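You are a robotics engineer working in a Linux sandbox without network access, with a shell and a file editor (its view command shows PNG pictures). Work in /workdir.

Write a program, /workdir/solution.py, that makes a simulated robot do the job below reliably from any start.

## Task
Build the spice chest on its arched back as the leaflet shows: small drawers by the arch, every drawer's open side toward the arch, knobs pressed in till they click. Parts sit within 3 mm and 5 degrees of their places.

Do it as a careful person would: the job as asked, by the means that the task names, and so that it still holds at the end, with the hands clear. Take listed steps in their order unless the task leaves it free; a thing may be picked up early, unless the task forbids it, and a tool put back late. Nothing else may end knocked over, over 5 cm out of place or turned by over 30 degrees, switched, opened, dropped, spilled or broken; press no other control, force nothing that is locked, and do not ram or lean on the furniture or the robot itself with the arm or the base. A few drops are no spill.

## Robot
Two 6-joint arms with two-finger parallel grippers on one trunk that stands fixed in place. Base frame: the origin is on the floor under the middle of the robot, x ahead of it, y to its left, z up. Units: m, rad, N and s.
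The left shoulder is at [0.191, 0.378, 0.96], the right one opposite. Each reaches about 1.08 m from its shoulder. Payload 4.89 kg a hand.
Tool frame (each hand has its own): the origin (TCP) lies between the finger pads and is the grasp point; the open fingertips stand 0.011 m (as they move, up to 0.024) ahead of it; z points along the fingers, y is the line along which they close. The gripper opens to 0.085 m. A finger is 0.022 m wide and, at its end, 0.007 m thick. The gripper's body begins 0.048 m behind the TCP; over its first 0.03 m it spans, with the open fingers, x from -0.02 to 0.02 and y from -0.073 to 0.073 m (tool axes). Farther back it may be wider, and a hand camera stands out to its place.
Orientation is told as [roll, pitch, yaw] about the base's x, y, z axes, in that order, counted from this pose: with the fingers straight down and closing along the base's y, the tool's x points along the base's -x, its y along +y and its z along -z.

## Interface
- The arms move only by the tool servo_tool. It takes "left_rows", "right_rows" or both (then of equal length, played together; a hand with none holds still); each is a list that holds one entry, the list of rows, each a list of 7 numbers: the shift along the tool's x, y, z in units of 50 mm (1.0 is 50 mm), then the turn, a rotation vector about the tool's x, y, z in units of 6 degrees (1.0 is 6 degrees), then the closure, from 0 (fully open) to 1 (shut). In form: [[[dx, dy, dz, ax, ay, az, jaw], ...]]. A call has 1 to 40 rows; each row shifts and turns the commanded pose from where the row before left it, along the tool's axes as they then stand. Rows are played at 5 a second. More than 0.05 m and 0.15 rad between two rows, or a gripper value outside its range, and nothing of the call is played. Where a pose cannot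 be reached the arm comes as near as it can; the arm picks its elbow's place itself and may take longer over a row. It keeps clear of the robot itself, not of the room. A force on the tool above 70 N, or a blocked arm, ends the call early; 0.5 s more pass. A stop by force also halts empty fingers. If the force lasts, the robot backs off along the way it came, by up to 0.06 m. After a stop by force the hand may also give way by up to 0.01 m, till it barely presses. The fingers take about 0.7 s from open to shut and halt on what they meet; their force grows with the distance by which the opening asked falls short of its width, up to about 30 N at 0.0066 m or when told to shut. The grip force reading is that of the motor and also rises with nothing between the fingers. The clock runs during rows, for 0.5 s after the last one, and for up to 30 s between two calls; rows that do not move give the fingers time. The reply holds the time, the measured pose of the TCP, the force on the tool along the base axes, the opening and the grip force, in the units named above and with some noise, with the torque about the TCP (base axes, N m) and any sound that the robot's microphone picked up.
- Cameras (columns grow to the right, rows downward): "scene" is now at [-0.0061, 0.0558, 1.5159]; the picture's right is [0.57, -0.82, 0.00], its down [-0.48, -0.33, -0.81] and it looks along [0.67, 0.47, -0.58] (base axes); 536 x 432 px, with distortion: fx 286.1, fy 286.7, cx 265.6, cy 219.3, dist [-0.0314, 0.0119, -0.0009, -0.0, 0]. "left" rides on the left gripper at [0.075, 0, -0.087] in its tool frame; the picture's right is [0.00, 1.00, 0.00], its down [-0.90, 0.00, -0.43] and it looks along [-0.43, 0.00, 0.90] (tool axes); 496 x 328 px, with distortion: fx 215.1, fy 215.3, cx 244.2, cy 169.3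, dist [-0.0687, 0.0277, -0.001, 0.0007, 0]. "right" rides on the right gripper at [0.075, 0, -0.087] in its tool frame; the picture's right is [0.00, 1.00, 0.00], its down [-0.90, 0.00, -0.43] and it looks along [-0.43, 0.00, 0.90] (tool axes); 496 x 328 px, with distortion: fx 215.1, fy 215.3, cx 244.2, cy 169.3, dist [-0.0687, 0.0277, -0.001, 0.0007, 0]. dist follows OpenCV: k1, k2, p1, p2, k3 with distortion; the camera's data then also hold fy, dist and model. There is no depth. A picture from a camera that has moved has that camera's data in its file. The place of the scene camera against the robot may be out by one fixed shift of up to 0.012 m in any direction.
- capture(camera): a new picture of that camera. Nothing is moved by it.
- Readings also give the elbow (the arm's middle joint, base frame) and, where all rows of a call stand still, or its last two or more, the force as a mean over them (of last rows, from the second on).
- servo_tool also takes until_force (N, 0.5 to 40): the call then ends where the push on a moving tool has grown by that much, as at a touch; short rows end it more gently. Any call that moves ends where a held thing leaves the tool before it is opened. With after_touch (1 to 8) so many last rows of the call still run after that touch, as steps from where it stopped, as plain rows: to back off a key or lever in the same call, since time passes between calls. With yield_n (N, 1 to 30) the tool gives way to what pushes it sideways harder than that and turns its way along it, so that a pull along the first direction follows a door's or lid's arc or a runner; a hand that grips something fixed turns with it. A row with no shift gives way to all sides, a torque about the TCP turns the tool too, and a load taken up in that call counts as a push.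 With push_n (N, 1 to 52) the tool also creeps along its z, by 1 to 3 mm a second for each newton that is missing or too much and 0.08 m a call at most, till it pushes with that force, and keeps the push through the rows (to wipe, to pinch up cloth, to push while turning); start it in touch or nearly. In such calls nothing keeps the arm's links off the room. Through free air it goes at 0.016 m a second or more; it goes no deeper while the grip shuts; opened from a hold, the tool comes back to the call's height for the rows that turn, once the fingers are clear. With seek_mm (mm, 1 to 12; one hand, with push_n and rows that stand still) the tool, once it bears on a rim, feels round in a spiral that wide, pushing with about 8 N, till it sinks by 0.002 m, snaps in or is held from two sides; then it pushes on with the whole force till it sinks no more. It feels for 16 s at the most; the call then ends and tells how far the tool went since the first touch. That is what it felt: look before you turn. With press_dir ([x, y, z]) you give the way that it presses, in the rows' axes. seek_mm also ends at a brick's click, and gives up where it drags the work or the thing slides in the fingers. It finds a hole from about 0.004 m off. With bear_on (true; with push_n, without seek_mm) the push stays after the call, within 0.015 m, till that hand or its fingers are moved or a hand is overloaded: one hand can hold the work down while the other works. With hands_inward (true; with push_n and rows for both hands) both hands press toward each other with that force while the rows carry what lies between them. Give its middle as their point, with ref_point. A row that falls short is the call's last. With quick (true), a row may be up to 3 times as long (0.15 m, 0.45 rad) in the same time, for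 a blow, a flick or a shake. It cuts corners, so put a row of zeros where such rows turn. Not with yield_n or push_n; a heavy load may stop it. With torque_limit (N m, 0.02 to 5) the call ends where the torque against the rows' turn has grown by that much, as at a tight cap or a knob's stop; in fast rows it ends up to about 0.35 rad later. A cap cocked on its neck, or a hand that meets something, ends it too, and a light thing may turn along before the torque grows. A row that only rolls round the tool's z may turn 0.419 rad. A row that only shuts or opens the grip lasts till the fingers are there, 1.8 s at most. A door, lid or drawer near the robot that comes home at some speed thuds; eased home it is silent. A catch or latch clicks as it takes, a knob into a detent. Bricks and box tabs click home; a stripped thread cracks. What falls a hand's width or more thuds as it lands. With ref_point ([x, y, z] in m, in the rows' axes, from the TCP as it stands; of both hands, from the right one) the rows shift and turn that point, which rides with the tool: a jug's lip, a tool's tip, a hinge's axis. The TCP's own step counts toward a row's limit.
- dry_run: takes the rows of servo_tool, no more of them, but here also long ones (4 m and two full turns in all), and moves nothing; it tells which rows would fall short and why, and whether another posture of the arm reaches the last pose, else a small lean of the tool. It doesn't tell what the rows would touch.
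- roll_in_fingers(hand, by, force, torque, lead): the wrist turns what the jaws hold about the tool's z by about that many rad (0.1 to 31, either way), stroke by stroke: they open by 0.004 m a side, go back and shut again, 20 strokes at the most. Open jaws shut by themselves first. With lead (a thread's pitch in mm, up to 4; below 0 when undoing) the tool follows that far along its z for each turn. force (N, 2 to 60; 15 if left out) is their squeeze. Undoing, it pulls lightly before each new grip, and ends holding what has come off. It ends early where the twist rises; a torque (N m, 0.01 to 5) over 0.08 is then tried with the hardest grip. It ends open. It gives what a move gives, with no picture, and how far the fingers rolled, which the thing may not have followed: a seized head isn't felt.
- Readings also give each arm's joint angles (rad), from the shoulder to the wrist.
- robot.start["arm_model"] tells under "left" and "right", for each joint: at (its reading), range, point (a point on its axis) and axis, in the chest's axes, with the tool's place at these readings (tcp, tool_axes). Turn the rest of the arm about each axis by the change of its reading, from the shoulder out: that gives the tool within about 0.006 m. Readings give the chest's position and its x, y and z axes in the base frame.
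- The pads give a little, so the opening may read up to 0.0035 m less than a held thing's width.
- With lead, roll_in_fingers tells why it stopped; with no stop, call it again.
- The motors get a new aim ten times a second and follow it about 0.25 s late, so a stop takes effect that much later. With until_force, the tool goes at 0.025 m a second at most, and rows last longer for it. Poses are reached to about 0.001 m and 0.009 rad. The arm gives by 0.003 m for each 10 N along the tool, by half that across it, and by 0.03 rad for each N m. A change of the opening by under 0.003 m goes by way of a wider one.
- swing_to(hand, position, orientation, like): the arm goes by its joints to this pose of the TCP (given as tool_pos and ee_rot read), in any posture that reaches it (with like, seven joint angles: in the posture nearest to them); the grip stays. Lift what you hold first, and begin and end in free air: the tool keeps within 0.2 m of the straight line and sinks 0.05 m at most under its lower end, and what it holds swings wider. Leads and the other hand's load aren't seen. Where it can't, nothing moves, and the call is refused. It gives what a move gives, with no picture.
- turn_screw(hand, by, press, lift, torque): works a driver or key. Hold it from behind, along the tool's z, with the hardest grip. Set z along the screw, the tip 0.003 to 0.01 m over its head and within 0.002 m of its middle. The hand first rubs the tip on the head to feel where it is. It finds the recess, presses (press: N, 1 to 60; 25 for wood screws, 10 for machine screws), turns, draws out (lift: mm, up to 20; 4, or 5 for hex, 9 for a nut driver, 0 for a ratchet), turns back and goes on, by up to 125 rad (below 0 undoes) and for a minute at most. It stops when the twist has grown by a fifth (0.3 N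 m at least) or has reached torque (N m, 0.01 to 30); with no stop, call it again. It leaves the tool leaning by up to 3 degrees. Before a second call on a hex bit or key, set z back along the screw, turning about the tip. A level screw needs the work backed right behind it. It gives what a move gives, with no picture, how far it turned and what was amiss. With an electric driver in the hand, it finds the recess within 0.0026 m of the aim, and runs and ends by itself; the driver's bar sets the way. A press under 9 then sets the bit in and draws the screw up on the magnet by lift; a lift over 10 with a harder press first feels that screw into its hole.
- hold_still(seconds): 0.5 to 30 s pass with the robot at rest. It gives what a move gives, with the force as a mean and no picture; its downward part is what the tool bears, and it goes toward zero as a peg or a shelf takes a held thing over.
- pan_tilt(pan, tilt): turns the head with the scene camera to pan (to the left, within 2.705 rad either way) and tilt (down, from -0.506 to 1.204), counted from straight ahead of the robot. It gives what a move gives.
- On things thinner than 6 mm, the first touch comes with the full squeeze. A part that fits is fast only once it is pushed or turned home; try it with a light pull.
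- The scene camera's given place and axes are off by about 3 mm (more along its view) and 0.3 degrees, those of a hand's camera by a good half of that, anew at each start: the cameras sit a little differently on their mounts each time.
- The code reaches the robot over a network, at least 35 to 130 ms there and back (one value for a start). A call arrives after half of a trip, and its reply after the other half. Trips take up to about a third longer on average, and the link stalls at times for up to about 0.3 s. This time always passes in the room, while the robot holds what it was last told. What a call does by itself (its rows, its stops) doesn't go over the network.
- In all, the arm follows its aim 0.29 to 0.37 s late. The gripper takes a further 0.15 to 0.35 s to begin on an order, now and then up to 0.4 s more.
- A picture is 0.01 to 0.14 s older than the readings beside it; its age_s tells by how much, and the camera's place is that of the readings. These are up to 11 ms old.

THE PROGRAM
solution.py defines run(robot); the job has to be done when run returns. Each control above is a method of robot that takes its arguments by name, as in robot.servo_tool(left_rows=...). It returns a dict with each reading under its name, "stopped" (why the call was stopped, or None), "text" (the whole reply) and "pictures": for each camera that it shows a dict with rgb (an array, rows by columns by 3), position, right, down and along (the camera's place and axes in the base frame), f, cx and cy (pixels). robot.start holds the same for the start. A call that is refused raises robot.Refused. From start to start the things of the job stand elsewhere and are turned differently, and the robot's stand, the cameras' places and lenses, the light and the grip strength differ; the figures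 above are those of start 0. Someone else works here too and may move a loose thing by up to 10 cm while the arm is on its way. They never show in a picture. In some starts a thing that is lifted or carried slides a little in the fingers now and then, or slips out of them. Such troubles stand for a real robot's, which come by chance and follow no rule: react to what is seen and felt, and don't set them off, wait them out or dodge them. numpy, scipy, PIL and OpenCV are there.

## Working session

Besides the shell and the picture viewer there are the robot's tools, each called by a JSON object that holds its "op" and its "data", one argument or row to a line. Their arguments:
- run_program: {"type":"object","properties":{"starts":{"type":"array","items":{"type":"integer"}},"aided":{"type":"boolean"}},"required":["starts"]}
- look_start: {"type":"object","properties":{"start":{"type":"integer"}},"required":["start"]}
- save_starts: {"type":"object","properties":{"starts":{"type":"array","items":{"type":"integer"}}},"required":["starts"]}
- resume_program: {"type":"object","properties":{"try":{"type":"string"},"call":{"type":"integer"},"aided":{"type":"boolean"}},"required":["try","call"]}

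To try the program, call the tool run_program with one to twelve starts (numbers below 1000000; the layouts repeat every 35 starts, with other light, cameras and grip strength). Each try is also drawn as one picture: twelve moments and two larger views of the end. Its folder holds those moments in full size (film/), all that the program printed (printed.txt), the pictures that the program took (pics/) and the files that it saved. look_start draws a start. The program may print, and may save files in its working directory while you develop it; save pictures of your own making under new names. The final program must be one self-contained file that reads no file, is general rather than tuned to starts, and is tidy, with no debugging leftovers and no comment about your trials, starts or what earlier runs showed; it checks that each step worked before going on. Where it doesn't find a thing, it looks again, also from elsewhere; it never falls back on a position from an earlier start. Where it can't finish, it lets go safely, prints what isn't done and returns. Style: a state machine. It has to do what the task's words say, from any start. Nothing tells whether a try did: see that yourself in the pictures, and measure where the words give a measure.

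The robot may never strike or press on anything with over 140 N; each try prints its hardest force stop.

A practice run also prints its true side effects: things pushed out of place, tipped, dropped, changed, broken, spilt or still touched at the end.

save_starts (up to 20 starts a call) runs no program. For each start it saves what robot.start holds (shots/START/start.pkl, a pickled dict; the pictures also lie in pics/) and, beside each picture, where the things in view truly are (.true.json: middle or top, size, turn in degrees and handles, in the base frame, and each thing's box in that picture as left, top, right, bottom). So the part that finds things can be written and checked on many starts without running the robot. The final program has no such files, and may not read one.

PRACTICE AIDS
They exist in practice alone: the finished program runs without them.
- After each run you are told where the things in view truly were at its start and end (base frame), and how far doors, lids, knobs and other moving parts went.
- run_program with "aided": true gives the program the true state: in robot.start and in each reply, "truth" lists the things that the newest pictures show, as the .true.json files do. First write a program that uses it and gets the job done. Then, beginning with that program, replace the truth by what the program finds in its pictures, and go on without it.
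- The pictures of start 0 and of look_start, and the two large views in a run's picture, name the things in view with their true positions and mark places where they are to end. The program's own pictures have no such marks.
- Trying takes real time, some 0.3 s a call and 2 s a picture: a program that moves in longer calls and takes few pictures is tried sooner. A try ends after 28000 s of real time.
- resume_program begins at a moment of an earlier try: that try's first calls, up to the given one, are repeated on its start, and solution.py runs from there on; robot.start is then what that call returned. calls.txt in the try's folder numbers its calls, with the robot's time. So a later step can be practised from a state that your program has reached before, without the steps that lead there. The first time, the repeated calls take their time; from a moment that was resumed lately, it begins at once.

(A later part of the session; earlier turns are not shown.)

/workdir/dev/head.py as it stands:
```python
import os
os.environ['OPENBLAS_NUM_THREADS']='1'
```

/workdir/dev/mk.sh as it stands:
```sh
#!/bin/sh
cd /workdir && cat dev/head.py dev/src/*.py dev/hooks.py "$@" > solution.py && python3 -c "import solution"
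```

```bash
cd /workdir && ls dev dev/src && wc -l dev/src/* && grep -v '^  #' runs/041_start146/log.txt | head -80
```

```text
dev:
bad.txt
base0.py
c75.pkl
cal8.pkl
cmp.py
core1.py
drops
drops.py
ed.py
ev_128.py
ev_calib.py
ev_colour.py
ev_drops.py
ev_edge.py
ev_enter.py
ev_false.py
ev_holes.py
ev_hollow.py
ev_insp.py
ev_measure.py
ev_open.py
ev_slide.py
ev_spots.py
ev_survey.py
ev_true.py
ev_way.py
exp_dove.py
exp_fine.py
exp_knob.py
exp_lean.py
exp_lying.py
exp_mech.py
exp_r.py
exp_side.py
exp_survey.py
false.pkl
final.sh
full.py
geo_back.py
head.py
hooks.py
knobs.py
lay.txt
layouts.py
m.py
mc.py
mk.sh
mock.py
mock_nudge.py
mont.py
moves.py
off.py
opt.py
phys.py
raw.py
see.py
slips.py
smoke.py
solution_036.py
src
src_018
src_021
src_022
src_023
src_024
src_026
src_028
src_031
src_032
src_035
src_037
src_038
t.py
t_stray.py
trace.py
true.pkl
unused.py
vis1.py
whole.py

dev/src:
00_about.py
10_geometry.py
20_parts.py
30_arms.py
40_views.py
50_fitting.py
60_bench.py
65_strays.py
70_finding.py
80_grasps.py
90_job.py
    17 dev/src/00_about.py
   158 dev/src/10_geometry.py
   204 dev/src/20_parts.py
   211 dev/src/30_arms.py
    96 dev/src/40_views.py
   130 dev/src/50_fitting.py
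   189 dev/src/60_bench.py
   100 dev/src/65_strays.py
   407 dev/src/70_finding.py
   295 dev/src/80_grasps.py
   624 dev/src/90_job.py
  2431 total
>> locate side cpu0
   found arched back (733.3 -39.7 748.1) yaw -103.10 tilt 0.09
>> calibrate side cpu1
>> survey side cpu3
   found side (699.9 211.9 780.2) yaw 89.96 tilt 0.12
   orient flip False [   0.   -222.26  -99.74 -123.09] (699.9 211.9 780.2) yaw 89.96 tilt 0.12
   found grooved dovetailed board (789.7 212.1 780.1) yaw 89.87 tilt 0.02
   orient flip False [  0.   -71.39   0.09 -71.59] (789.7 212.1 780.1) yaw 89.87 tilt 0.02
   found plain dovetailed board (745.0 212.6 780.1) yaw 89.85 tilt 0.18
   found shelf (834.9 212.1 780.2) yaw -90.27 tilt 0.03
   orient flip False [  0.   -24.91  -0.02 -24.89] (834.9 212.1 780.2) yaw -90.27 tilt 0.03
   found side (654.8 212.1 780.3) yaw 89.99 tilt 0.04
   orient flip False [   0.   -194.27 -123.98  -70.12] (654.8 212.1 780.3) yaw 89.99 tilt 0.04
   found divider (879.8 166.8 780.2) yaw 89.65 tilt 0.01
   found divider (879.5 256.8 780.2) yaw 90.50 tilt 0.01
   found wide drawer (655.0 -287.8 774.0) yaw 81.63 tilt 0.24
   orient flip False [   0.   -348.2  -349.69    0.47] (655.0 -287.8 774.0) yaw 81.63 tilt 0.24
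   found small drawer (742.8 -214.5 774.2) yaw 84.98 tilt 0.05
   orient flip True [   0.   -122.38  -90.     -2.42] (742.8 -214.5 774.2) yaw -95.02 tilt 0.05
   found small drawer (740.8 -328.4 774.1) yaw 82.04 tilt 0.02
   orient flip False [   0.   -135.55 -141.21   -8.87] (740.8 -328.4 774.1) yaw 82.04 tilt 0.02
   found knob block (849.2 -313.8 750.2) yaw 85.45 tilt 0.05
   found knob (911.9 -210.6 754.3) yaw -0.22 tilt 0.00
   found knob (923.7 -441.7 754.4) yaw 0.19 tilt 0.00
   found knob (807.0 -276.7 747.3) yaw -69.99 tilt 76.00
   found small drawer (735.5 -478.2 774.2) yaw 20.14 tilt 0.04
   orient flip False [   0.   -172.43 -170.53   -4.37] (735.5 -478.2 774.2) yaw 20.14 tilt 0.04
>> choose side cpu20
>> make_room side cpu20
>> choose side cpu20
>> select side cpu20
>> pick side cpu21
   grasped side left cost 0.00 (655.1 211.9 780.4) yaw 89.64 tilt 0.11 w 0.0119 [-0.1 -0.0 0.1]mm [0 1 -1]mrad sup 0.96 127
>> dispatch side cpu21
>> carry side cpu21
>> align side cpu21
   at [-0.4 0.2 28.1]mm [4 -1 2]mrad slid [0.2 0.1 -0.3]mm [4 5 -0]mrad chest (735.2 -37.7 748.3) yaw -102.9 sup 0.89 227 0.94 447
   orient flip False [   0.   -292.32 -199.59  -93.18] (712.4 -134.8 811.3) yaw -12.87 tilt 0.24
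>> enter side cpu22
   h [2.1 -0.4 12.3]mm [-5 1 -1]mrad *
   at [1.7 0.6 16.5]mm [-1 2 1]mrad slid [0.3 0.2 -0.3]mm [8 6 -0]mrad chest (735.5 -37.8 748.3) yaw -103.1 sup 0.86 200 0.92 151
   h [-1.5 -0.4 3.6]mm [-1 2 1]mrad 
   at [0.2 0.7 3.7]mm [-0 -0 4]mrad slid [0.4 0.2 -0.3]mm [9 4 -1]mrad chest (734.1 -38.6 748.3) yaw -103.3 sup 0.90 172 0.82 129
>> slide_home side cpu22
   h [0.5 0.7 0.2]mm [-0 -0 4]mrad 
   h [0.6 0.7 0.2]mm [-0 -0 4]mrad *
>> check side cpu22
   sits side 0.0 [0.4 0.3 0.3]mm [6 0 4]mrad sup 0.90 295 chest 0.91
>> choose side cpu22
>> select side cpu22
>> pick side cpu22
   grasped side left cost 0.00 (700.1 212.2 780.3) yaw 89.99 tilt 0.40 w 0.0119 [0.3 -0.1 0.1]mm [0 0 1]mrad sup 0.91 127
>> dispatch side cpu22
>> carry side cpu22
>> align side cpu22
   at [-2.3 0.4 28.7]mm [-2 6 -5]mrad slid [0.3 0.2 -1.0]mm [-4 5 -9]mrad chest (733.6 -38.9 748.3) yaw -103.1 sup 0.93 538 0.96 751
   orient flip False [   0.   -416.6  -175.53 -241.67] (758.5 57.6 812.0) yaw 166.57 tilt 0.32
>> enter side cpu23
   h [-0.9 -1.2 12.7]mm [-2 -2 4]mrad *
   at [-0.5 -1.2 17.1]mm [-3 -10 10]mrad slid [0.5 0.1 -1.3]mm [-5 1 -3]mrad chest (733.2 -38.8 748.3) yaw -103.2 sup 0.93 294 0.95 287
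   h [-0.4 0.9 12.1]mm [3 3 1]mrad *
   at [0.9 1.5 15.9]mm [3 -1 6]mrad slid [0.6 -0.0 -1.0]mm [-7 -1 -1]mrad chest (733.4 -38.4 748.3) yaw -103.3 sup 0.94 293 0.96 326
   h [-0.2 -1.0 12.2]mm [-7 3 -0]mrad *
   at [-0.9 -0.6 15.8]mm [-7 3 -4]mrad slid [0.5 -0.0 -1.3]mm [-6 1 -2]mrad chest (733.5 -38.7 748.3) yaw -103.1 sup 0.94 293 0.95 287
   h [1.9 -0.3 12.2]mm [2 -2 5]mrad *
   at [2.2 -1.3 15.1]mm [5 -7 6]mrad slid [0.5 0.0 -1.1]mm [-4 -2 -1]mrad chest (733.5 -38.6 748.2) yaw -103.1 sup 0.94 293 0.95 289
   h [-1.3 0.8 11.6]mm [-4 3 -3]mrad *
   at [-0.0 -0.7 17.0]mm [-7 -2 5]mrad slid [0.6 -0.1 -1.3]mm [-7 0 -3]mrad chest (733.7 -39.2 748.3) yaw -103.3 sup 0.94 293 0.95 285
   h [1.0 2.4 12.2]mm [2 0 -3]mrad *
   at [1.9 2.2 15.7]mm [3 -2 -4]mrad slid [0.6 -0.1 -1.3]mm [-6 -0 -1]mrad chest (733.7 -39.5 748.3) yaw -103.2 sup 0.95 293 0.95 325
   h [-1.7 -1.3 12.0]mm [-6 -0 5]mrad *
   at [-1.5 -1.0 15.7]mm [-7 -1 5]mrad slid [0.6 -0.1 -1.3]mm [-7 1 -3]mrad chest (733.9 -39.2 748.3) yaw -103.3 sup 0.96 293 0.95 281
   h [-0.8 2.8 12.0]mm [2 1 -4]mrad *
   at [-0.1 1.9 16.4]mm [0 0 -3]mrad slid [0.7 -0.1 -0.9]mm [-9 0 -3]mrad chest (733.9 -39.1 748.3) yaw -103.4 sup 0.95 293 0.96 324
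   h [0.8 -1.1 12.4]mm [0 0 -5]mrad *
   at [0.8 -1.4 16.5]mm [0 -0 -4]mrad slid [0.5 -0.1 -1.2]mm [-9 -0 -3]mrad chest (733.9 -39.2 748.3) yaw -103.3 sup 0.93 293 0.95 288
!! enter: the side does not find its way in
>> recover side cpu24
>> choose side cpu24
>> inspect side cpu24
```

```bash
cd /workdir && sed -n 1,330p dev/src/90_job.py
```

```text
# --------------------------------------------------------------------------------------
# The job, as a state machine: each state is a method that returns the next state.
# --------------------------------------------------------------------------------------

USUAL_TABLE_HEIGHT = 0.74
# Where to look, from the middle of the kit, and for what first.
SURVEY = {(-0.03, 0.25): BOARDS, (-0.12, 0.25): BOARDS, (0.07, 0.25): BOARDS,
          (-0.05, -0.2): DRAWERS, (-0.05, -0.4): DRAWERS,
          (0.12, -0.2): (KNOB,), (0.12, -0.38): (KNOB,), (0, 0): (BACK,), (0.13, -0.05): (), (0, -0.56): (),
          (-0.13, -0.05): (), (0, 0.42): ()}
PROBES = np.array([(0, 0), (0, 0.8), (0, -0.8), (0.9, 0), (-0.9, 0), (1, 1.5), (-1, -1.5), (-1, 1.5), (1, -1.5)]) * MM
TROUBLES_PER_GRIP, TROUBLES_PER_PART, TROUBLES_IN_ALL, VAIN_SEARCHES = 3, 14, 50, 4


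class Assembly:
    def __init__(self, robot):
        self.rig = Rig(robot)
        self.bench = Bench(self.rig)
        self.done = {}  # the part that was put in each place
        self.seated = set()  # those that were seen, heard or felt to be all the way down
        self.clicked = set()  # the knobs that were heard to snap in
        self.lost = []  # parts to be looked for, where they last were
        self.grip = None  # the grip that is to be taken next
        self.held = None  # the grip that is in force
        self.push = None  # the push that is to free a part
        self.goal = None  # where the held part goes next
        self.seat = None  # the pose that it is to have in the chest's frame
        self.origin = None  # where it was taken from
        self.spots = []  # where else it may be put down
        self.within_reach = self.in_doubt = self.given_up = False
        self.troubles, self.troubles_with_grip, self.vain_searches = Counter(), 0, 0

    @property
    def place(self):
        return next((place for place in LEAFLET if place not in self.done), None)

    @property
    def proud(self):
        """The first place whose part is not known to be down."""
        return next((place for place, part in self.done.items() if part not in self.seated), None)

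    @property
    def askew(self):
        """By how much to look from another side than at the last attempt."""
        return (0, 0.4, -0.4)[self.troubles[self.place] % 3]

    def run(self):
        state = self.locate
        while state:
            try:
                state = state()
            except Exception as trouble:  # whatever went wrong, the hands have to end up safe
                print(f"{state.__name__}: {trouble}")
                state = self.after_trouble(state)
        self.report()

    def after_trouble(self, state):
        """The state that follows a step that did not work out."""
        if state == self.withdraw:
            return None
        if self.given_up:
            return self.withdraw
        self.count_trouble()
        return self.recover if len(self.bench.outline) else self.locate

    def count_trouble(self):
        self.troubles[self.place] += 1
        self.troubles_with_grip += 1
        if self.troubles[self.place] > TROUBLES_PER_PART or sum(self.troubles.values()) > TROUBLES_IN_ALL:
            self.given_up = True

    def report(self):
        left = Counter(place.shape.name for place in LEAFLET if self.done.get(place) not in self.seated)
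        if left:
            print("Not done: " + ", ".join(f"{count} x {name}" for name, count in left.items()))
        else:
            print("Not done: the last check of the chest." if self.in_doubt else "The spice chest is built.")

    # ---- Looking round ---------------------------------------------------------------

    def locate(self):
        """Finds the kit with the head's camera, then the back and the table's height."""
        bench, attempt = self.bench, sum(self.troubles.values())
        if attempt:
            self.rig.readings = self.rig.robot.pan_tilt(pan=(0, 0.7, -0.7)[(attempt - 1) % 3], tilt=0.7)
        scene = self.rig.view()
        plane = Plane((0, 0), 1.1, USUAL_TABLE_HEIGHT + 0.02, 0.005)
        uv, weight = plane.seen(scene)
        cherry = cv2.GaussianBlur(sample(scene.maps["cherry"], uv) * (weight > 0), (0, 0), 30)
        if cherry.max() < 0.04:
            raise Trouble("the kit is not in sight")
        centre = plane.points.reshape(-1, 3)[cherry.argmax()].astype(float)
        bench.frame = flat_pose(*centre[:2], USUAL_TABLE_HEIGHT, heading(centre))
        bench.unseen = [(bench.frame, np.array([0.25, 1.0, 0.1]))]
        views = [scene]
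        for arm, aside in zip(self.rig.arms, (0.0, -0.16)):
            target = apply(bench.frame, (0, aside, 0))
            views += bench.look(arm, target, 0.42, [arm.bearing(target)], 0.95, arm.other.boxes())
        for height in (0, -0.02, 0.02, -0.04, 0.04, -0.06, 0.06):
            bench.frame = at_height(bench.frame, USUAL_TABLE_HEIGHT + height)
            for T in match_outline(BACK, views, centre, 0.4, bench.z + BACK_THICKNESS, 2, []):
                back = Part(BACK, T)
                fit({back: on_bench(lift=0.01)}, views[1:], reaches=(8, 5, 3, 1.5), calibrate=self.rig.arms)
                if support(back, views[1:]).share > 0.7:
                    bench.add(back)
                    return self.calibrate
                for arm in self.rig.arms:
                    arm.mount = np.eye(4)
        raise Trouble("the back is not in sight")

    def calibrate(self):
        """Looks at the back from many sides, to learn how the cameras sit on the hands."""
        bench, back = self.bench, self.bench.back
        views = []
        for arm in self.rig.arms:
            bearing = arm.bearing(back.p)
            nearer = back.p - direction(bearing) * max(0, norm(back.p - arm.base) - 0.83)
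            for target, azimuth, elevation in ((nearer, -1.5, 1.3), (back.p, -0.7, 0.7), (back.p, 0.7, 0.7),
                                               (nearer, 1.5, 1.3)):
                views += bench.look(arm, target, 0.28, [bearing + azimuth + self.askew], elevation)
            bench.park(arm)
        by_both = {view.arm for view in views} == set(self.rig.arms)
        if not by_both or fit_cameras(self.rig, back, views).share < (FOUND if self.troubles else CLEAN):
            self.bench = Bench(self.rig)
            raise Trouble("the views of the back do not agree")
        for arm in self.rig.arms:
            arm.cast = colour_cast([view for view in views if view.arm is arm], back)
        frame = flat_pose(*back.p[:2], back.p[2] - BACK_THICKNESS, heading(back.p))
        bench.frame = frame @ pose(X * local(frame, bench.frame[:3, 3])[0])
        return self.survey

    def survey(self):
        """Looks over the table, one stretch after another, till the parts needed now are found."""
        bench, views = self.bench, []
        needed = {BACK, self.place.shape, *(part.shape for part in self.lost)}
        if bench.unseen:
            needed.update(BOARDS + DRAWERS)
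        points = {**{tuple(local(bench.frame, part.p)[:2]): (part.shape,) for part in self.lost}, **SURVEY}
        while points and needed & set(bench.missing):
            if self.lost:
                point = min(points, key=lambda point: norm(point - local(bench.frame, self.lost[0].p)[:2]))
            else:
                point = max(points, key=lambda point: bool(needed & set(bench.missing) & set(points[point])))
            del points[point]
            target = apply(bench.frame, (*point, 0.04))
            fresh = bench.look_round(target, 0.3 if bench.unseen else 0.25, self.askew)
            if fresh:
                views += fresh
                self.lost += review(bench, fresh)
                identify(bench, views, target, 0.22, strict=not self.vain_searches)
            if not bench.rack:
                self.note_rack()
        bench.unseen = []
        if not bench.back or not bench.loose(self.place.shape):
            self.vain_searches += 1
            self.given_up = self.vain_searches >= VAIN_SEARCHES
            raise Trouble(f"the {(self.place.shape if bench.back else BACK).name} is not to be found")
        self.lost, self.vain_searches = [], 0
        return self.choose

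    def note_rack(self):
        """The rack lies under the boards, and square to the table."""
        bench = self.bench
        boards = bench.loose(*BOARDS)
        if len(boards) < 6:
            return
        across = np.median([part.T[:3, 1] * np.sign(part.T[:3, 1] @ bench.frame[:3, 0]) for part in boards], 0)
        middle = np.median([part.p for part in boards], 0)
        frame = flat_pose(*middle[:2], bench.z, heading(across))
        depths = local(frame, [part.p for part in boards])[:, 0]
        frame = frame @ pose(X * (depths.min() + depths.max()) / 2)
        bench.rack = [(frame, np.array([max(0.14, np.ptp(depths) / 2 + 0.025), 0.08, RACK_HEIGHT]))]
        bench.outline = np.vstack([bench.outline, corners(bench.rack)])
        bench.frame = frame @ pose(Y * local(frame, bench.frame[:3, 3])[1])

    def forget(self, part):
        """Takes a part off the bench, to be looked for anew."""
        part.ride(None)
        self.bench.parts.remove(part)
        self.lost.append(part)
        if part.shape is BACK:
            self.within_reach = False

    # ---- Deciding what comes next ----------------------------------------------------

    def choose(self):
        """Sees to what is most pressing; the leaflet's next step comes last."""
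        bench = self.bench
        if (self.in_doubt or self.proud) and not self.given_up:
            return self.inspect if self.in_doubt else self.press
        if self.held:
            return self.dispatch
        if self.place is None or self.given_up:
            return self.withdraw
        if self.lost or bench.unseen or not bench.back or not bench.loose(self.place.shape):
            return self.survey
        return self.select if self.within_reach else self.make_room

    def select(self):
        """Picks out the next part and a grip: one to build with, else one to hand it over or lay it anew."""
        bench, place = self.bench, self.place
        parts = sorted(bench.loose(place.shape), key=lambda part: local(bench.frame, part.p)[0])
        for part, vacant in itertools.product(parts, (other for other in LEAFLET if other not in self.done)):
            if has_fallen_into(bench, part, vacant):
                self.note_built(part, vacant)
                self.in_doubt = True
                return self.choose
        chest = bench.back.boxes + boxes_of(bench.built)
        parts = [part for part in parts if clearance(part.boxes, chest) < 3 * MM] or parts
        spots = functools.lru_cache(maxsize=None)(lambda part: free_spots(bench, part))
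        plans = ((building_holds, lambda grip: goal_in_chest(bench, grip, place)),
                 (any_holds, lambda grip: handover(bench, grip, place)),
                 (any_holds, lambda grip: goal_on_table(bench, grip, spots(grip.part))),
                 (any_holds, lambda grip: handover(bench, grip, place, and_back=True)))
        for (holds, onward), part in itertools.product(plans, parts):
            for grip in grips(bench, part, holds(part.shape), self.troubles[place]):
                if onward(grip) is not None:
                    self.grip, self.spots = grip, spots(part)
                    return self.pick
        for from_above, part in itertools.product((False, True), sorted(parts, key=lambda part: abs(part.T[2, 2]))):
            for self.push in pushes(bench, part, from_above):
                return self.nudge
        self.forget(parts[0])
        raise Trouble(f"there is no way to grip the {place.shape.name}")

    def dispatch(self):
        """Sends the held part to its place if this grip allows it, else to the other hand or to the table."""
        bench, grip, place = self.bench, self.held, self.place
        wanted = self.within_reach and place.shape is grip.part.shape and not self.given_up
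        spots = self.spots + [[self.origin]]
        if self.troubles_with_grip >= TROUBLES_PER_GRIP:
            spots = [[self.origin]] + self.spots
        elif wanted:
            goal = goal_in_chest(bench, grip, place)
            if goal is not None:
                self.seat = inv(bench.back.T) @ goal
                return self.carry
            passing = handover(bench, grip, place)
            if not passing and goal_on_table(bench, grip, self.spots) is None:
                passing = handover(bench, grip, place, and_back=True)
            if passing:
                self.goal, self.grip = passing
                return self.hand_over
        self.goal = goal_on_table(bench, grip, spots)
        if self.goal is None:
            self.troubles_with_grip = 0
            raise Trouble(f"there is no room to put the {grip.part.shape.name} down")
        return self.set_down

    def make_room(self):
        """Clears the way along which the back is to be drawn within reach."""
        bench, back = self.bench, self.bench.back
        self.goal, way, in_the_way = work_place(bench)
        for part in in_the_way:
            self.spots = free_spots(bench, part, way)
            for self.grip in grips(bench, part, any_holds(part.shape)):
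                if goal_on_table(bench, self.grip, self.spots) is not None:
                    return self.pick
        if in_the_way:
            self.forget(in_the_way[0])
            raise Trouble(f"the {in_the_way[0].shape.name} is in the way and cannot be put aside")
        if norm(self.goal[:3, 3] - back.p) < 0.01:
            self.within_reach = True
            return self.choose
        depth = DOWEL_HEIGHT - 3 * MM
        holds = [hold for x in (-DOWEL_X, DOWEL_X) for hold in holds_about(
            np.array([x, 0, DOWEL_HEIGHT - depth / 2]), -UP, Y, 2 * DOWEL_Y + 6 * MM, depth, (0, 0.12, 0.24))]
        for self.grip in grips(bench, back, holds):
            if usable(bench, self.grip, self.goal):
                return self.draw_near
        self.forget(back)
        raise Trouble("the back is out of reach")

    def draw_near(self):
        """Slides the back over the table by two of its dowels."""
        back, arm, _ = self.grip
        self.grasp()
        stopped = arm.move(at_height(self.goal @ inv(back.offset), arm.T[2, 3]), step=0.012)
        self.let_go()
        if stopped:
            self.forget(back)
            raise Trouble("the back did not come along")
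        return self.choose

    # ---- Taking and leaving a part ---------------------------------------------------

    def grasp(self):
        """Takes a last look at the part and closes the hand on it."""
        part, arm, hold = self.grip
        views = self.bench.look_round(part.p, 0.2, self.askew) if is_lying_knob(part.shape, part.T) else []
        arm.set_jaw(max(opening(hold), 0.05))
        self.bench.go(arm, arm.within_reach(backed_off(part.T @ hold.T, hold.depth + STAND_OFF)), rest=1)
        try:
            self.last_look(views)
            self.close_in()
        except Trouble:
            if not part.carrier:
                self.forget(part)
            raise
        part.ride(arm)
        closing = part.offset[:3, :3] @ hold.T[:3, 1]
        part.offset = turned_about(part.offset, np.zeros(3), swing(closing, Y))
        part.offset[1, 3] = inv(hold.T)[1, 3]
        self.held, self.troubles_with_grip = Grip(part, arm, hold._replace(width=arm.width)), 0

    def last_look(self, views):
        bench, (part, arm, _) = self.bench, self.grip
        moved = False
        if part.carrier:
            seen = fit_in_hand(bench, part, self.rig.views())
        else:
            before, view, blockers = part.T, self.rig.view(arm), bench.others(part) + bench.rack
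            part.T = best_fit(part, [before], on_bench(4 * MM, 0.5 * MM), views + [view], blockers)[1]
            seen = support(part, [view], blockers)
            moved = norm(part.p - before[:3, 3]) > 0.012 or norm(rotvec(inv(before) @ part.T)) > 0.3
        if moved or (seen.share < LOST + 0.1 and seen.count > 20):
            raise Trouble(f"the {part.shape.name} is no longer where it was")

    def close_in(self):
        part, arm, hold = self.grip
        tool = part.T @ hold.T
        arm.set_jaw(opening(hold))
        arm.move(backed_off(tool, hold.depth + 8 * MM), step=0.015)
        if arm.move(tool, step=0.005, until_force=8) and norm(arm.T[:3, 3] - tool[:3, 3]) > 2 * MM:
            raise Trouble(f"the fingers met something on their way to the {part.shape.name}")
        arm.settle(tool, within=1.1 * MM, tries=2)
        arm.grip(0)
        if abs(arm.width + 0.5 * MM - hold.width) > hold.play + 0.5 * MM:
            raise Trouble(f"the fingers did not close on the {part.shape.name}")
```

```bash
cd /workdir && sed -n 330,640p dev/src/90_job.py
```

```text
    @property
    def slipped(self):
        return self.held.arm.width < 0.6 * self.held.hold.width

    def check_grip(self):
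        if self.slipped:
            raise Trouble(f"the {self.held.part.shape.name} slipped from the fingers")

    def let_go(self):
        grip, self.held = self.held, None
        grip.part.ride(None)
        self.back_away(grip.arm, grip.hold.depth + 8 * MM)

    def back_away(self, arm, by):
        """Opens the fingers a little and draws the hand back, and upward too if the other one is clear."""
        arm.grip(min(OPEN, arm.width + 0.7 * SLACK))
        clear = arm.within_reach(backed_off(arm.T, by), 0.003)
        above = arm.within_reach(shifted(clear, UP * 0.025))
        if clearance(arm.boxes(above), self.bench.body(arm.other, arm.other.T)) < 5 * MM:
            above = arm.within_reach(backed_off(clear, 0.025))
        arm.move(clear, above, step=0.012)

    def lift_clear(self):
        """Raises the held part till there is room around it."""
        bench, arm = self.bench, self.held.arm
        lifted = [arm.within_reach(shifted(arm.T, UP * lift), 0.003) for lift in np.arange(0, 0.1, 0.01)]
        arm.move(max(lifted, key=lambda T: clearance(bench.body(arm, T), bench.obstacles(arm), ROOM)), step=0.003)

    def pick(self):
        part, arm, _ = self.grip
        self.grasp()
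        self.origin = part.T
        arm.move(shifted(arm.T, UP * 0.025), step=0.008)
        if clearance(part.boxes, boxes_of(self.bench.built)) < 3 * MM:
            self.lift_clear()
        self.rig.heard = ""
        self.check_grip()
        return self.dispatch

    def hand_over(self):
        """Holds the part up for the other hand, which takes it in a better grip."""
        part, giver, hold = self.held
        self.count_trouble()
        self.bench.go(giver, self.goal @ inv(part.offset), rest=1)
        self.check_grip()
        self.grasp()
        self.back_away(giver, hold.depth + 0.02)
        self.check_grip()
        self.bench.park(giver)
        return self.dispatch

    def set_down(self):
        """Leaves the held part on its spot, and looks how it came to lie."""
        part, arm, _ = self.held
        self.bench.go(arm, shifted(self.goal @ inv(part.offset), UP * 0.025))
        self.check_grip()
        arm.move(shifted(self.goal @ inv(part.offset), -UP * 4 * MM), step=0.002, until_force=3)
        self.let_go()
        self.forget(part)
        self.count_trouble()
        return self.choose

    def nudge(self):
        """Slides a part that leaves the fingers no room to where it does, and looks how it came to lie."""
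        part, arm, start, shift = self.push
        arm.grip(0)
        self.bench.go(arm, shifted(start, UP * 0.03))
        self.forget(part)
        if arm.move(start, step=MM, until_force=3) and arm.T[2, 3] > start[2, 3] + 8 * MM:
            raise Trouble(f"the fingers met something on their way to the {part.shape.name}")
        arm.move(shifted(arm.T, shift), step=0.004, until_force=10)
        free = shifted(arm.T, 3 * MM * (UP - unit(shift)))
        arm.move(free, shifted(free, UP * 0.03), step=0.01)
        self.count_trouble()
        return self.choose

    # ---- Building a part in ----------------------------------------------------------

    @property
    def home(self):
        """Where the held part belongs now; a knob goes where its drawer's hole was seen."""
        T = self.bench.back.T @ self.seat
        return shifted(T, (self.drawer_below.p - T[:3, 3]) * (1, 1, 0)) if self.drawer_below else T

    @property
    def drawer_below(self):
        return self.done[LEAFLET[LEAFLET.index(self.place) - len(DRAWER_PLACES)]] if self.place.shape is KNOB else None

    @property
    def height(self):
        return self.held.part.p[2] - self.home[2, 3]

    def tool_at(self, height, aside=(0, 0)):
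        """The tool's pose that has the held part this high over its place."""
        return self.home @ pose((*aside, height)) @ inv(self.held.part.offset)

    def lower_to(self, height, step, force):
        """Lowers the held part till it is this high or bears with this force. Tells why it stopped, or None."""
        arm = self.held.arm
        stopped = arm.move(shifted(arm.T, UP * (height - self.height)), step=step, until_force=force)
        self.check_grip()
        return stopped

    def carry(self):
        """Brings the part down over its place, without penning the other hand in."""
        arm, goal = self.held.arm, self.tool_at(self.place.entry + 0.016)
        if clearance(arm.boxes(goal), arm.other.boxes()) < 3 * ROOM:
            self.bench.park(arm.other)
        if self.bench.attain(arm, arm.within_reach(shifted(goal, UP * SAG), 0.006)):
            arm.move(goal, step=0.005, until_force=4)
        else:
            self.bench.go(arm, goal)
        self.check_grip()
        return self.align

    def align(self):
        """Looks at the part and its place from two sides, and makes sure that it is the right way round."""
        bench, (part, arm, _) = self.bench, self.held
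        facing = heading(arm.T[:3, 1] if part.shape is KNOB else self.home[:3, 1])
        askew = 0.6 if part.shape is KNOB else 0.5 * (part.shape is SMALL and abs(part.offset[1, 0]) > 0.5)
        azimuths = [facing + side + sign * (askew + self.askew) for side in (0, np.pi) for sign in (1, -1)]
        sight = dict(arm=arm.other, target=part.p - UP * (part.shape.half[2] - 5 * MM),
                     distance=0.17 + 0.5 * part.shape.half[0], elevation=0.35 if part.shape is KNOB else 0.55,
                     avoid=arm.boxes(self.tool_at(0), OPEN))
        views = bench.look(azimuths=azimuths, **sight)
        if not views:
            raise Trouble("the other hand finds no view of the place")
        vantage = arm.other.T
        views += bench.look(azimuths=heading((vantage @ CAMERA)[:3, 2]) + np.array([1.3, -1.3]), **sight)
        bench.attain(arm.other, vantage, rest=1)
        views.append(self.rig.view(arm))
        self.measure(views)
        if orient(part, views, bench.others(part)):
            return self.recover
        if part.certainty < CERTAIN:
            raise Trouble(f"it is not clear which way round the {part.shape.name} is")
        return self.enter

    def measure(self, views):
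        """Sees how the held part sits in the fingers, and where the chest lies."""
        bench, (part, arm, _) = self.bench, self.held
        self.check_grip()
        if fit_chest(bench, views, reaches=(6, 3, 1.5)).share < LOST + 0.1:
            self.in_doubt = True
            raise Trouble("the chest is not as it was")
        if fit_in_hand(bench, part, views).share < LOST:
            raise Trouble(f"the {part.shape.name} is not to be seen in the fingers")
        loose = {self.drawer_below: on_bench(0.4 * MM, 0.1 * MM, 0.001)} if self.drawer_below else {}
        fit_chest(bench, views, {part: in_hand(arm), **loose}, (2, 1.5))

    def enter(self):
        """Feels for the opening with a light touch, a little aside each time that it meets a rim."""
        (part, arm, _), entry = self.held, self.place.entry
        feet = part.shape.half * [(-1, 0, -1), (1, 0, -1)]
        for aside in PROBES:
            poised = self.tool_at(entry + 3 * MM, aside)
            too_low = (apply(poised @ part.offset, feet) - apply(part.T, feet))[:, 2].max(initial=0)
            arm.move(shifted(arm.T, UP * too_low), poised, step=0.006)
            arm.settle(poised, apply(part.offset, feet))
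            self.lower_to(entry - 8 * MM, MM, self.place.touch)
            sunk = max(0, entry - self.height)
            if sunk > 5 * MM and part.shape.half[0] > 0.05:
                self.measure(self.rig.views())  # one end may rest on a rim while the other swings down
            off = local(self.home, apply(part.T, feet)) - feet
            if sunk > 5 * MM and np.ptp(off[:, 2]) < 6 * MM and norm(off[:, :2]).max() < 5 * MM:
                return self.slide_home
            arm.move(shifted(arm.T, UP * (2 * sunk + 4 * MM)), step=0.002, rest=1)
            if part.shape is not KNOB:
                self.measure(self.rig.views())
        self.in_doubt = True
        raise Trouble(f"the {part.shape.name} does not find its way in")

    def slide_home(self):
        """Slides the part down as far as it goes with a light push, and lets go of it."""
        part, _, hold = self.held
        last = release_height(part.shape, part.offset, hold.width)
        for more in (1, 2.5, 2.5):
            self.lower_to(last or -2 * MM, 2 * MM, self.place.touch + more)
            if self.height < last + 5 * MM:
                break
        if not last and self.height < 6 * MM:
            self.lower_to(-5 * MM, MM, 15 if part.shape is KNOB else 7)
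        self.in_doubt = abs(self.height - last) > 4 * MM
        self.let_go()
        self.note_built(part, self.place)
        return self.check

    def note_built(self, part, place):
        part.ride(self.bench.back)
        self.done[place] = part

    def is_fast(self, part):
        """Whether the part holds once it is down: a knob has to have clicked."""
        if part.shape is KNOB and ("snap" in self.rig.heard or "click" in self.rig.heard):
            self.clicked.add(part)
            self.rig.heard = ""
        return part.shape is not KNOB or part in self.clicked

    def check(self):
        """Sees whether the part sits in its place."""
        bench, (place, part) = self.bench, list(self.done.items())[-1]
        views = self.rig.views()
        fit_chest(bench, views, {part: on_bench(MM)})
        high = stands_proud(bench, part, place, views)
        if self.is_fast(part) and high is not None and high < SEATED and not self.in_doubt:
            self.seated.add(part)
        self.in_doubt = part not in self.seated or self.place is None
        return self.choose

    def inspect(self):
        """Looks the whole chest over for parts that are not home."""
        bench, before = self.bench, self.bench.back.p
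        views = bench.look_round(before + UP * (DEPTH + 0.01), 0.25, self.askew)
        if not views or find_chest(bench, views).share < LOST:
            raise Trouble("the chest is not to be seen")
        if not self.done and norm(bench.back.p - before) > 0.02:
            self.within_reach = False
        for place, part in list(self.done.items()):
            high = stands_proud(bench, part, place, views, was_down=part in self.seated)
            if high is None and part not in self.clicked:
                self.forget(self.done.pop(place))
                self.count_trouble()
            elif high is None or high > RISEN:
                self.seated.discard(part)
        self.in_doubt = False
        return self.choose

    def press(self):
        """Pushes a part down with the closed fingertips, at its higher end, and feels how far it goes."""
        bench, place, part = self.bench, self.proud, self.done[self.proud]
        along = np.sign(part.T[2, 0]) * max(0, part.shape.half[0] - 0.028)
        point = apply(part.T, (along, 0, part.shape.half[2]))
        arm = bench.free_arm(point)
        over = fingertips_over(bench, arm, point)
        self.in_doubt = True
        if over is None:
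            raise Trouble(f"the {part.shape.name} cannot be reached to press it")
        arm.grip(0)
        bench.go(arm, over)
        seen = part.offset[2, 3] - place.z
        stopped = arm.move(shifted(over, -UP * (seen + 0.03)), step=0.002, until_force=25 if part.shape is KNOB else 12)
        felt = local(bench.back.T, corners(arm.boxes()))[:, 2].min() - part.shape.half[2] - place.z
        arm.move(over, step=0.01)
        self.back_away(arm, 0.01)
        if not self.is_fast(part) or not stopped or felt < -3 * SEATED:
            self.forget(self.done.pop(place))
            raise Trouble(f"the {part.shape.name} does not sit in its place")
        if felt > (SEATED if seen > SEATED else 2 * SEATED):
            raise Trouble(f"the {part.shape.name} does not go all the way down")
        self.seated.add(part)
        self.count_trouble()
        self.in_doubt = seen > RISEN
        part.offset = at_height(part.offset, place.z)
        return self.choose

    # ---- Troubles and the end --------------------------------------------------------

    def recover(self):
        """Gets the hands clear, and takes stock of what they still hold."""
        bench = self.bench
        if self.held and self.slipped:
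            part, self.held = self.held.part, None
            over_place = norm(local(bench.back.T, part.p)[:2] - (self.place.x, self.place.y)) < 0.01
            if over_place and part.shape is self.place.shape and self.is_fast(part):
                self.note_built(part, self.place)
                self.in_doubt = True
            else:
                self.forget(part)
        for arm in self.rig.arms:
            close = clearance(arm.boxes(), bench.obstacles(arm) + boxes_of(self.lost)) < ROOM
            if close and not bench.carried_by(arm):
                self.back_away(arm, 0.03)
        if self.held:
            part, arm, hold = self.held
            self.held = Grip(part, arm, hold._replace(T=inv(part.offset)))
            self.lift_clear()
            if not bench.park(arm.other) and bench.park(arm):
                bench.park(arm.other)
        return self.choose

    def withdraw(self):
        """Leaves what is still held on whatever lies below it, and takes the hands clear."""
        if self.held:
            arm = self.held.arm
            arm.move(at_height(arm.T, self.bench.z), step=0.004, until_force=4)
            self.let_go()
        for arm in 2 * self.rig.arms:
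            self.bench.park(arm)
        return None


def run(robot):
    cv2.setNumThreads(1)
    Assembly(robot).run()
```

```bash
cd /workdir && grep -v '^  #' runs/041_start146/log.txt | sed -n 80,125p
```

```text
>> inspect side cpu24
   sits side 0.0 [0.3 -0.3 -0.2]mm [-10 -4 0]mrad sup 0.90 551 chest 0.90
>> choose side cpu25
>> dispatch side cpu25
>> carry side cpu25
>> align side cpu25
   at [-0.1 -1.0 29.7]mm [4 -6 4]mrad slid [-0.1 0.1 0.0]mm [4 0 -0]mrad chest (734.0 -39.1 748.4) yaw -103.4 sup 0.92 514 0.96 449
   orient flip False [   0.   -605.7  -250.93 -355.38] (757.6 59.0 813.0) yaw 166.79 tilt 0.42
>> enter side cpu26
   h [-0.5 -0.2 3.6]mm [-5 0 5]mrad 
   at [-0.3 -0.1 3.8]mm [-4 1 8]mrad slid [0.0 0.0 0.0]mm [5 1 3]mrad chest (734.1 -39.0 748.3) yaw -103.4 sup 0.90 262 0.95 206
>> slide_home side cpu26
   h [-0.3 0.6 0.2]mm [-6 3 8]mrad 
   h [-0.4 0.6 0.2]mm [-6 3 8]mrad *
>> check plain dovetailed board cpu26
   sits side 0.2 [-0.5 0.3 0.0]mm [4 2 6]mrad sup 0.91 412 chest 0.95
>> choose plain dovetailed board cpu26
>> select plain dovetailed board cpu26
>> pick plain dovetailed board cpu26
   grasped plain dovetailed board left cost 0.00 (745.8 213.0 780.1) yaw 90.18 tilt 0.17 w 0.0119 [0.5 -0.3 -0.0]mm [0 -0 2]mrad sup 0.91 132
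>> dispatch plain dovetailed board cpu26
>> carry plain dovetailed board cpu26
>> align plain dovetailed board cpu27
   at [1.0 0.7 86.7]mm [-5 -3 0]mrad slid [-1.4 -0.1 0.8]mm [0 -6 1]mrad chest (734.6 -39.9 748.4) yaw -103.3 sup 0.87 436 0.84 1409
>> enter plain dovetailed board cpu27
   h [-0.8 0.5 63.0]mm [-5 -3 0]mrad 
   at [-0.4 0.5 62.5]mm [-1 -1 -0]mrad slid [-1.2 0.0 0.4]mm [5 -3 1]mrad chest (734.5 -40.1 748.4) yaw -103.3 sup 0.82 253 0.90 822
>> slide_home plain dovetailed board cpu27
   h [-1.0 1.4 0.5]mm [7 8 -2]mrad *
   h [-1.1 0.7 -0.1]mm [4 2 -2]mrad *
>> check grooved dovetailed board cpu27
   sits plain do -0.4 [0.6 0.3 -0.5]mm [2 1 -7]mrad sup 0.84 341 chest 0.89
>> choose grooved dovetailed board cpu28
>> select grooved dovetailed board cpu28
>> pick grooved dovetailed board cpu28
   grasped grooved dovetailed board left cost 0.00 (790.0 211.5 780.0) yaw 90.41 tilt 0.11 w 0.0119 [-0.6 -0.4 -0.1]mm [-0 0 3]mrad sup 0.83 201
>> dispatch grooved dovetailed board cpu28
>> carry grooved dovetailed board cpu28
>> align grooved dovetailed board cpu28
   at [-1.5 -0.5 87.4]mm [-2 -3 5]mrad slid [-0.5 -0.4 1.8]mm [-4 -5 1]mrad chest (733.6 -39.9 748.4) yaw -103.3 sup 0.84 415 0.79 1505
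   orient flip False [   0.   -102.53    0.16 -102.78] (794.1 -55.9 870.7) yaw 76.90 tilt 0.18
>> enter grooved dovetailed board cpu29
   h [0.6 -1.1 62.2]mm [8 6 -1]mrad 
   at [0.9 -1.2 61.7]mm [4 5 -0]mrad slid [-0.3 -0.4 1.5]mm [-8 -6 2]mrad chest (733.6 -40.1 748.4) yaw -103.3 sup 0.91 320 0.80 939
>> slide_home grooved dovetailed board cpu29
   h [-1.5 0.6 0.1]mm [1 3 -3]mrad *
```

```bash
cd /workdir && sh dev/mk.sh dev/trace.py && diff -r dev/src dev/src_038 && echo same
```

```text
same
```

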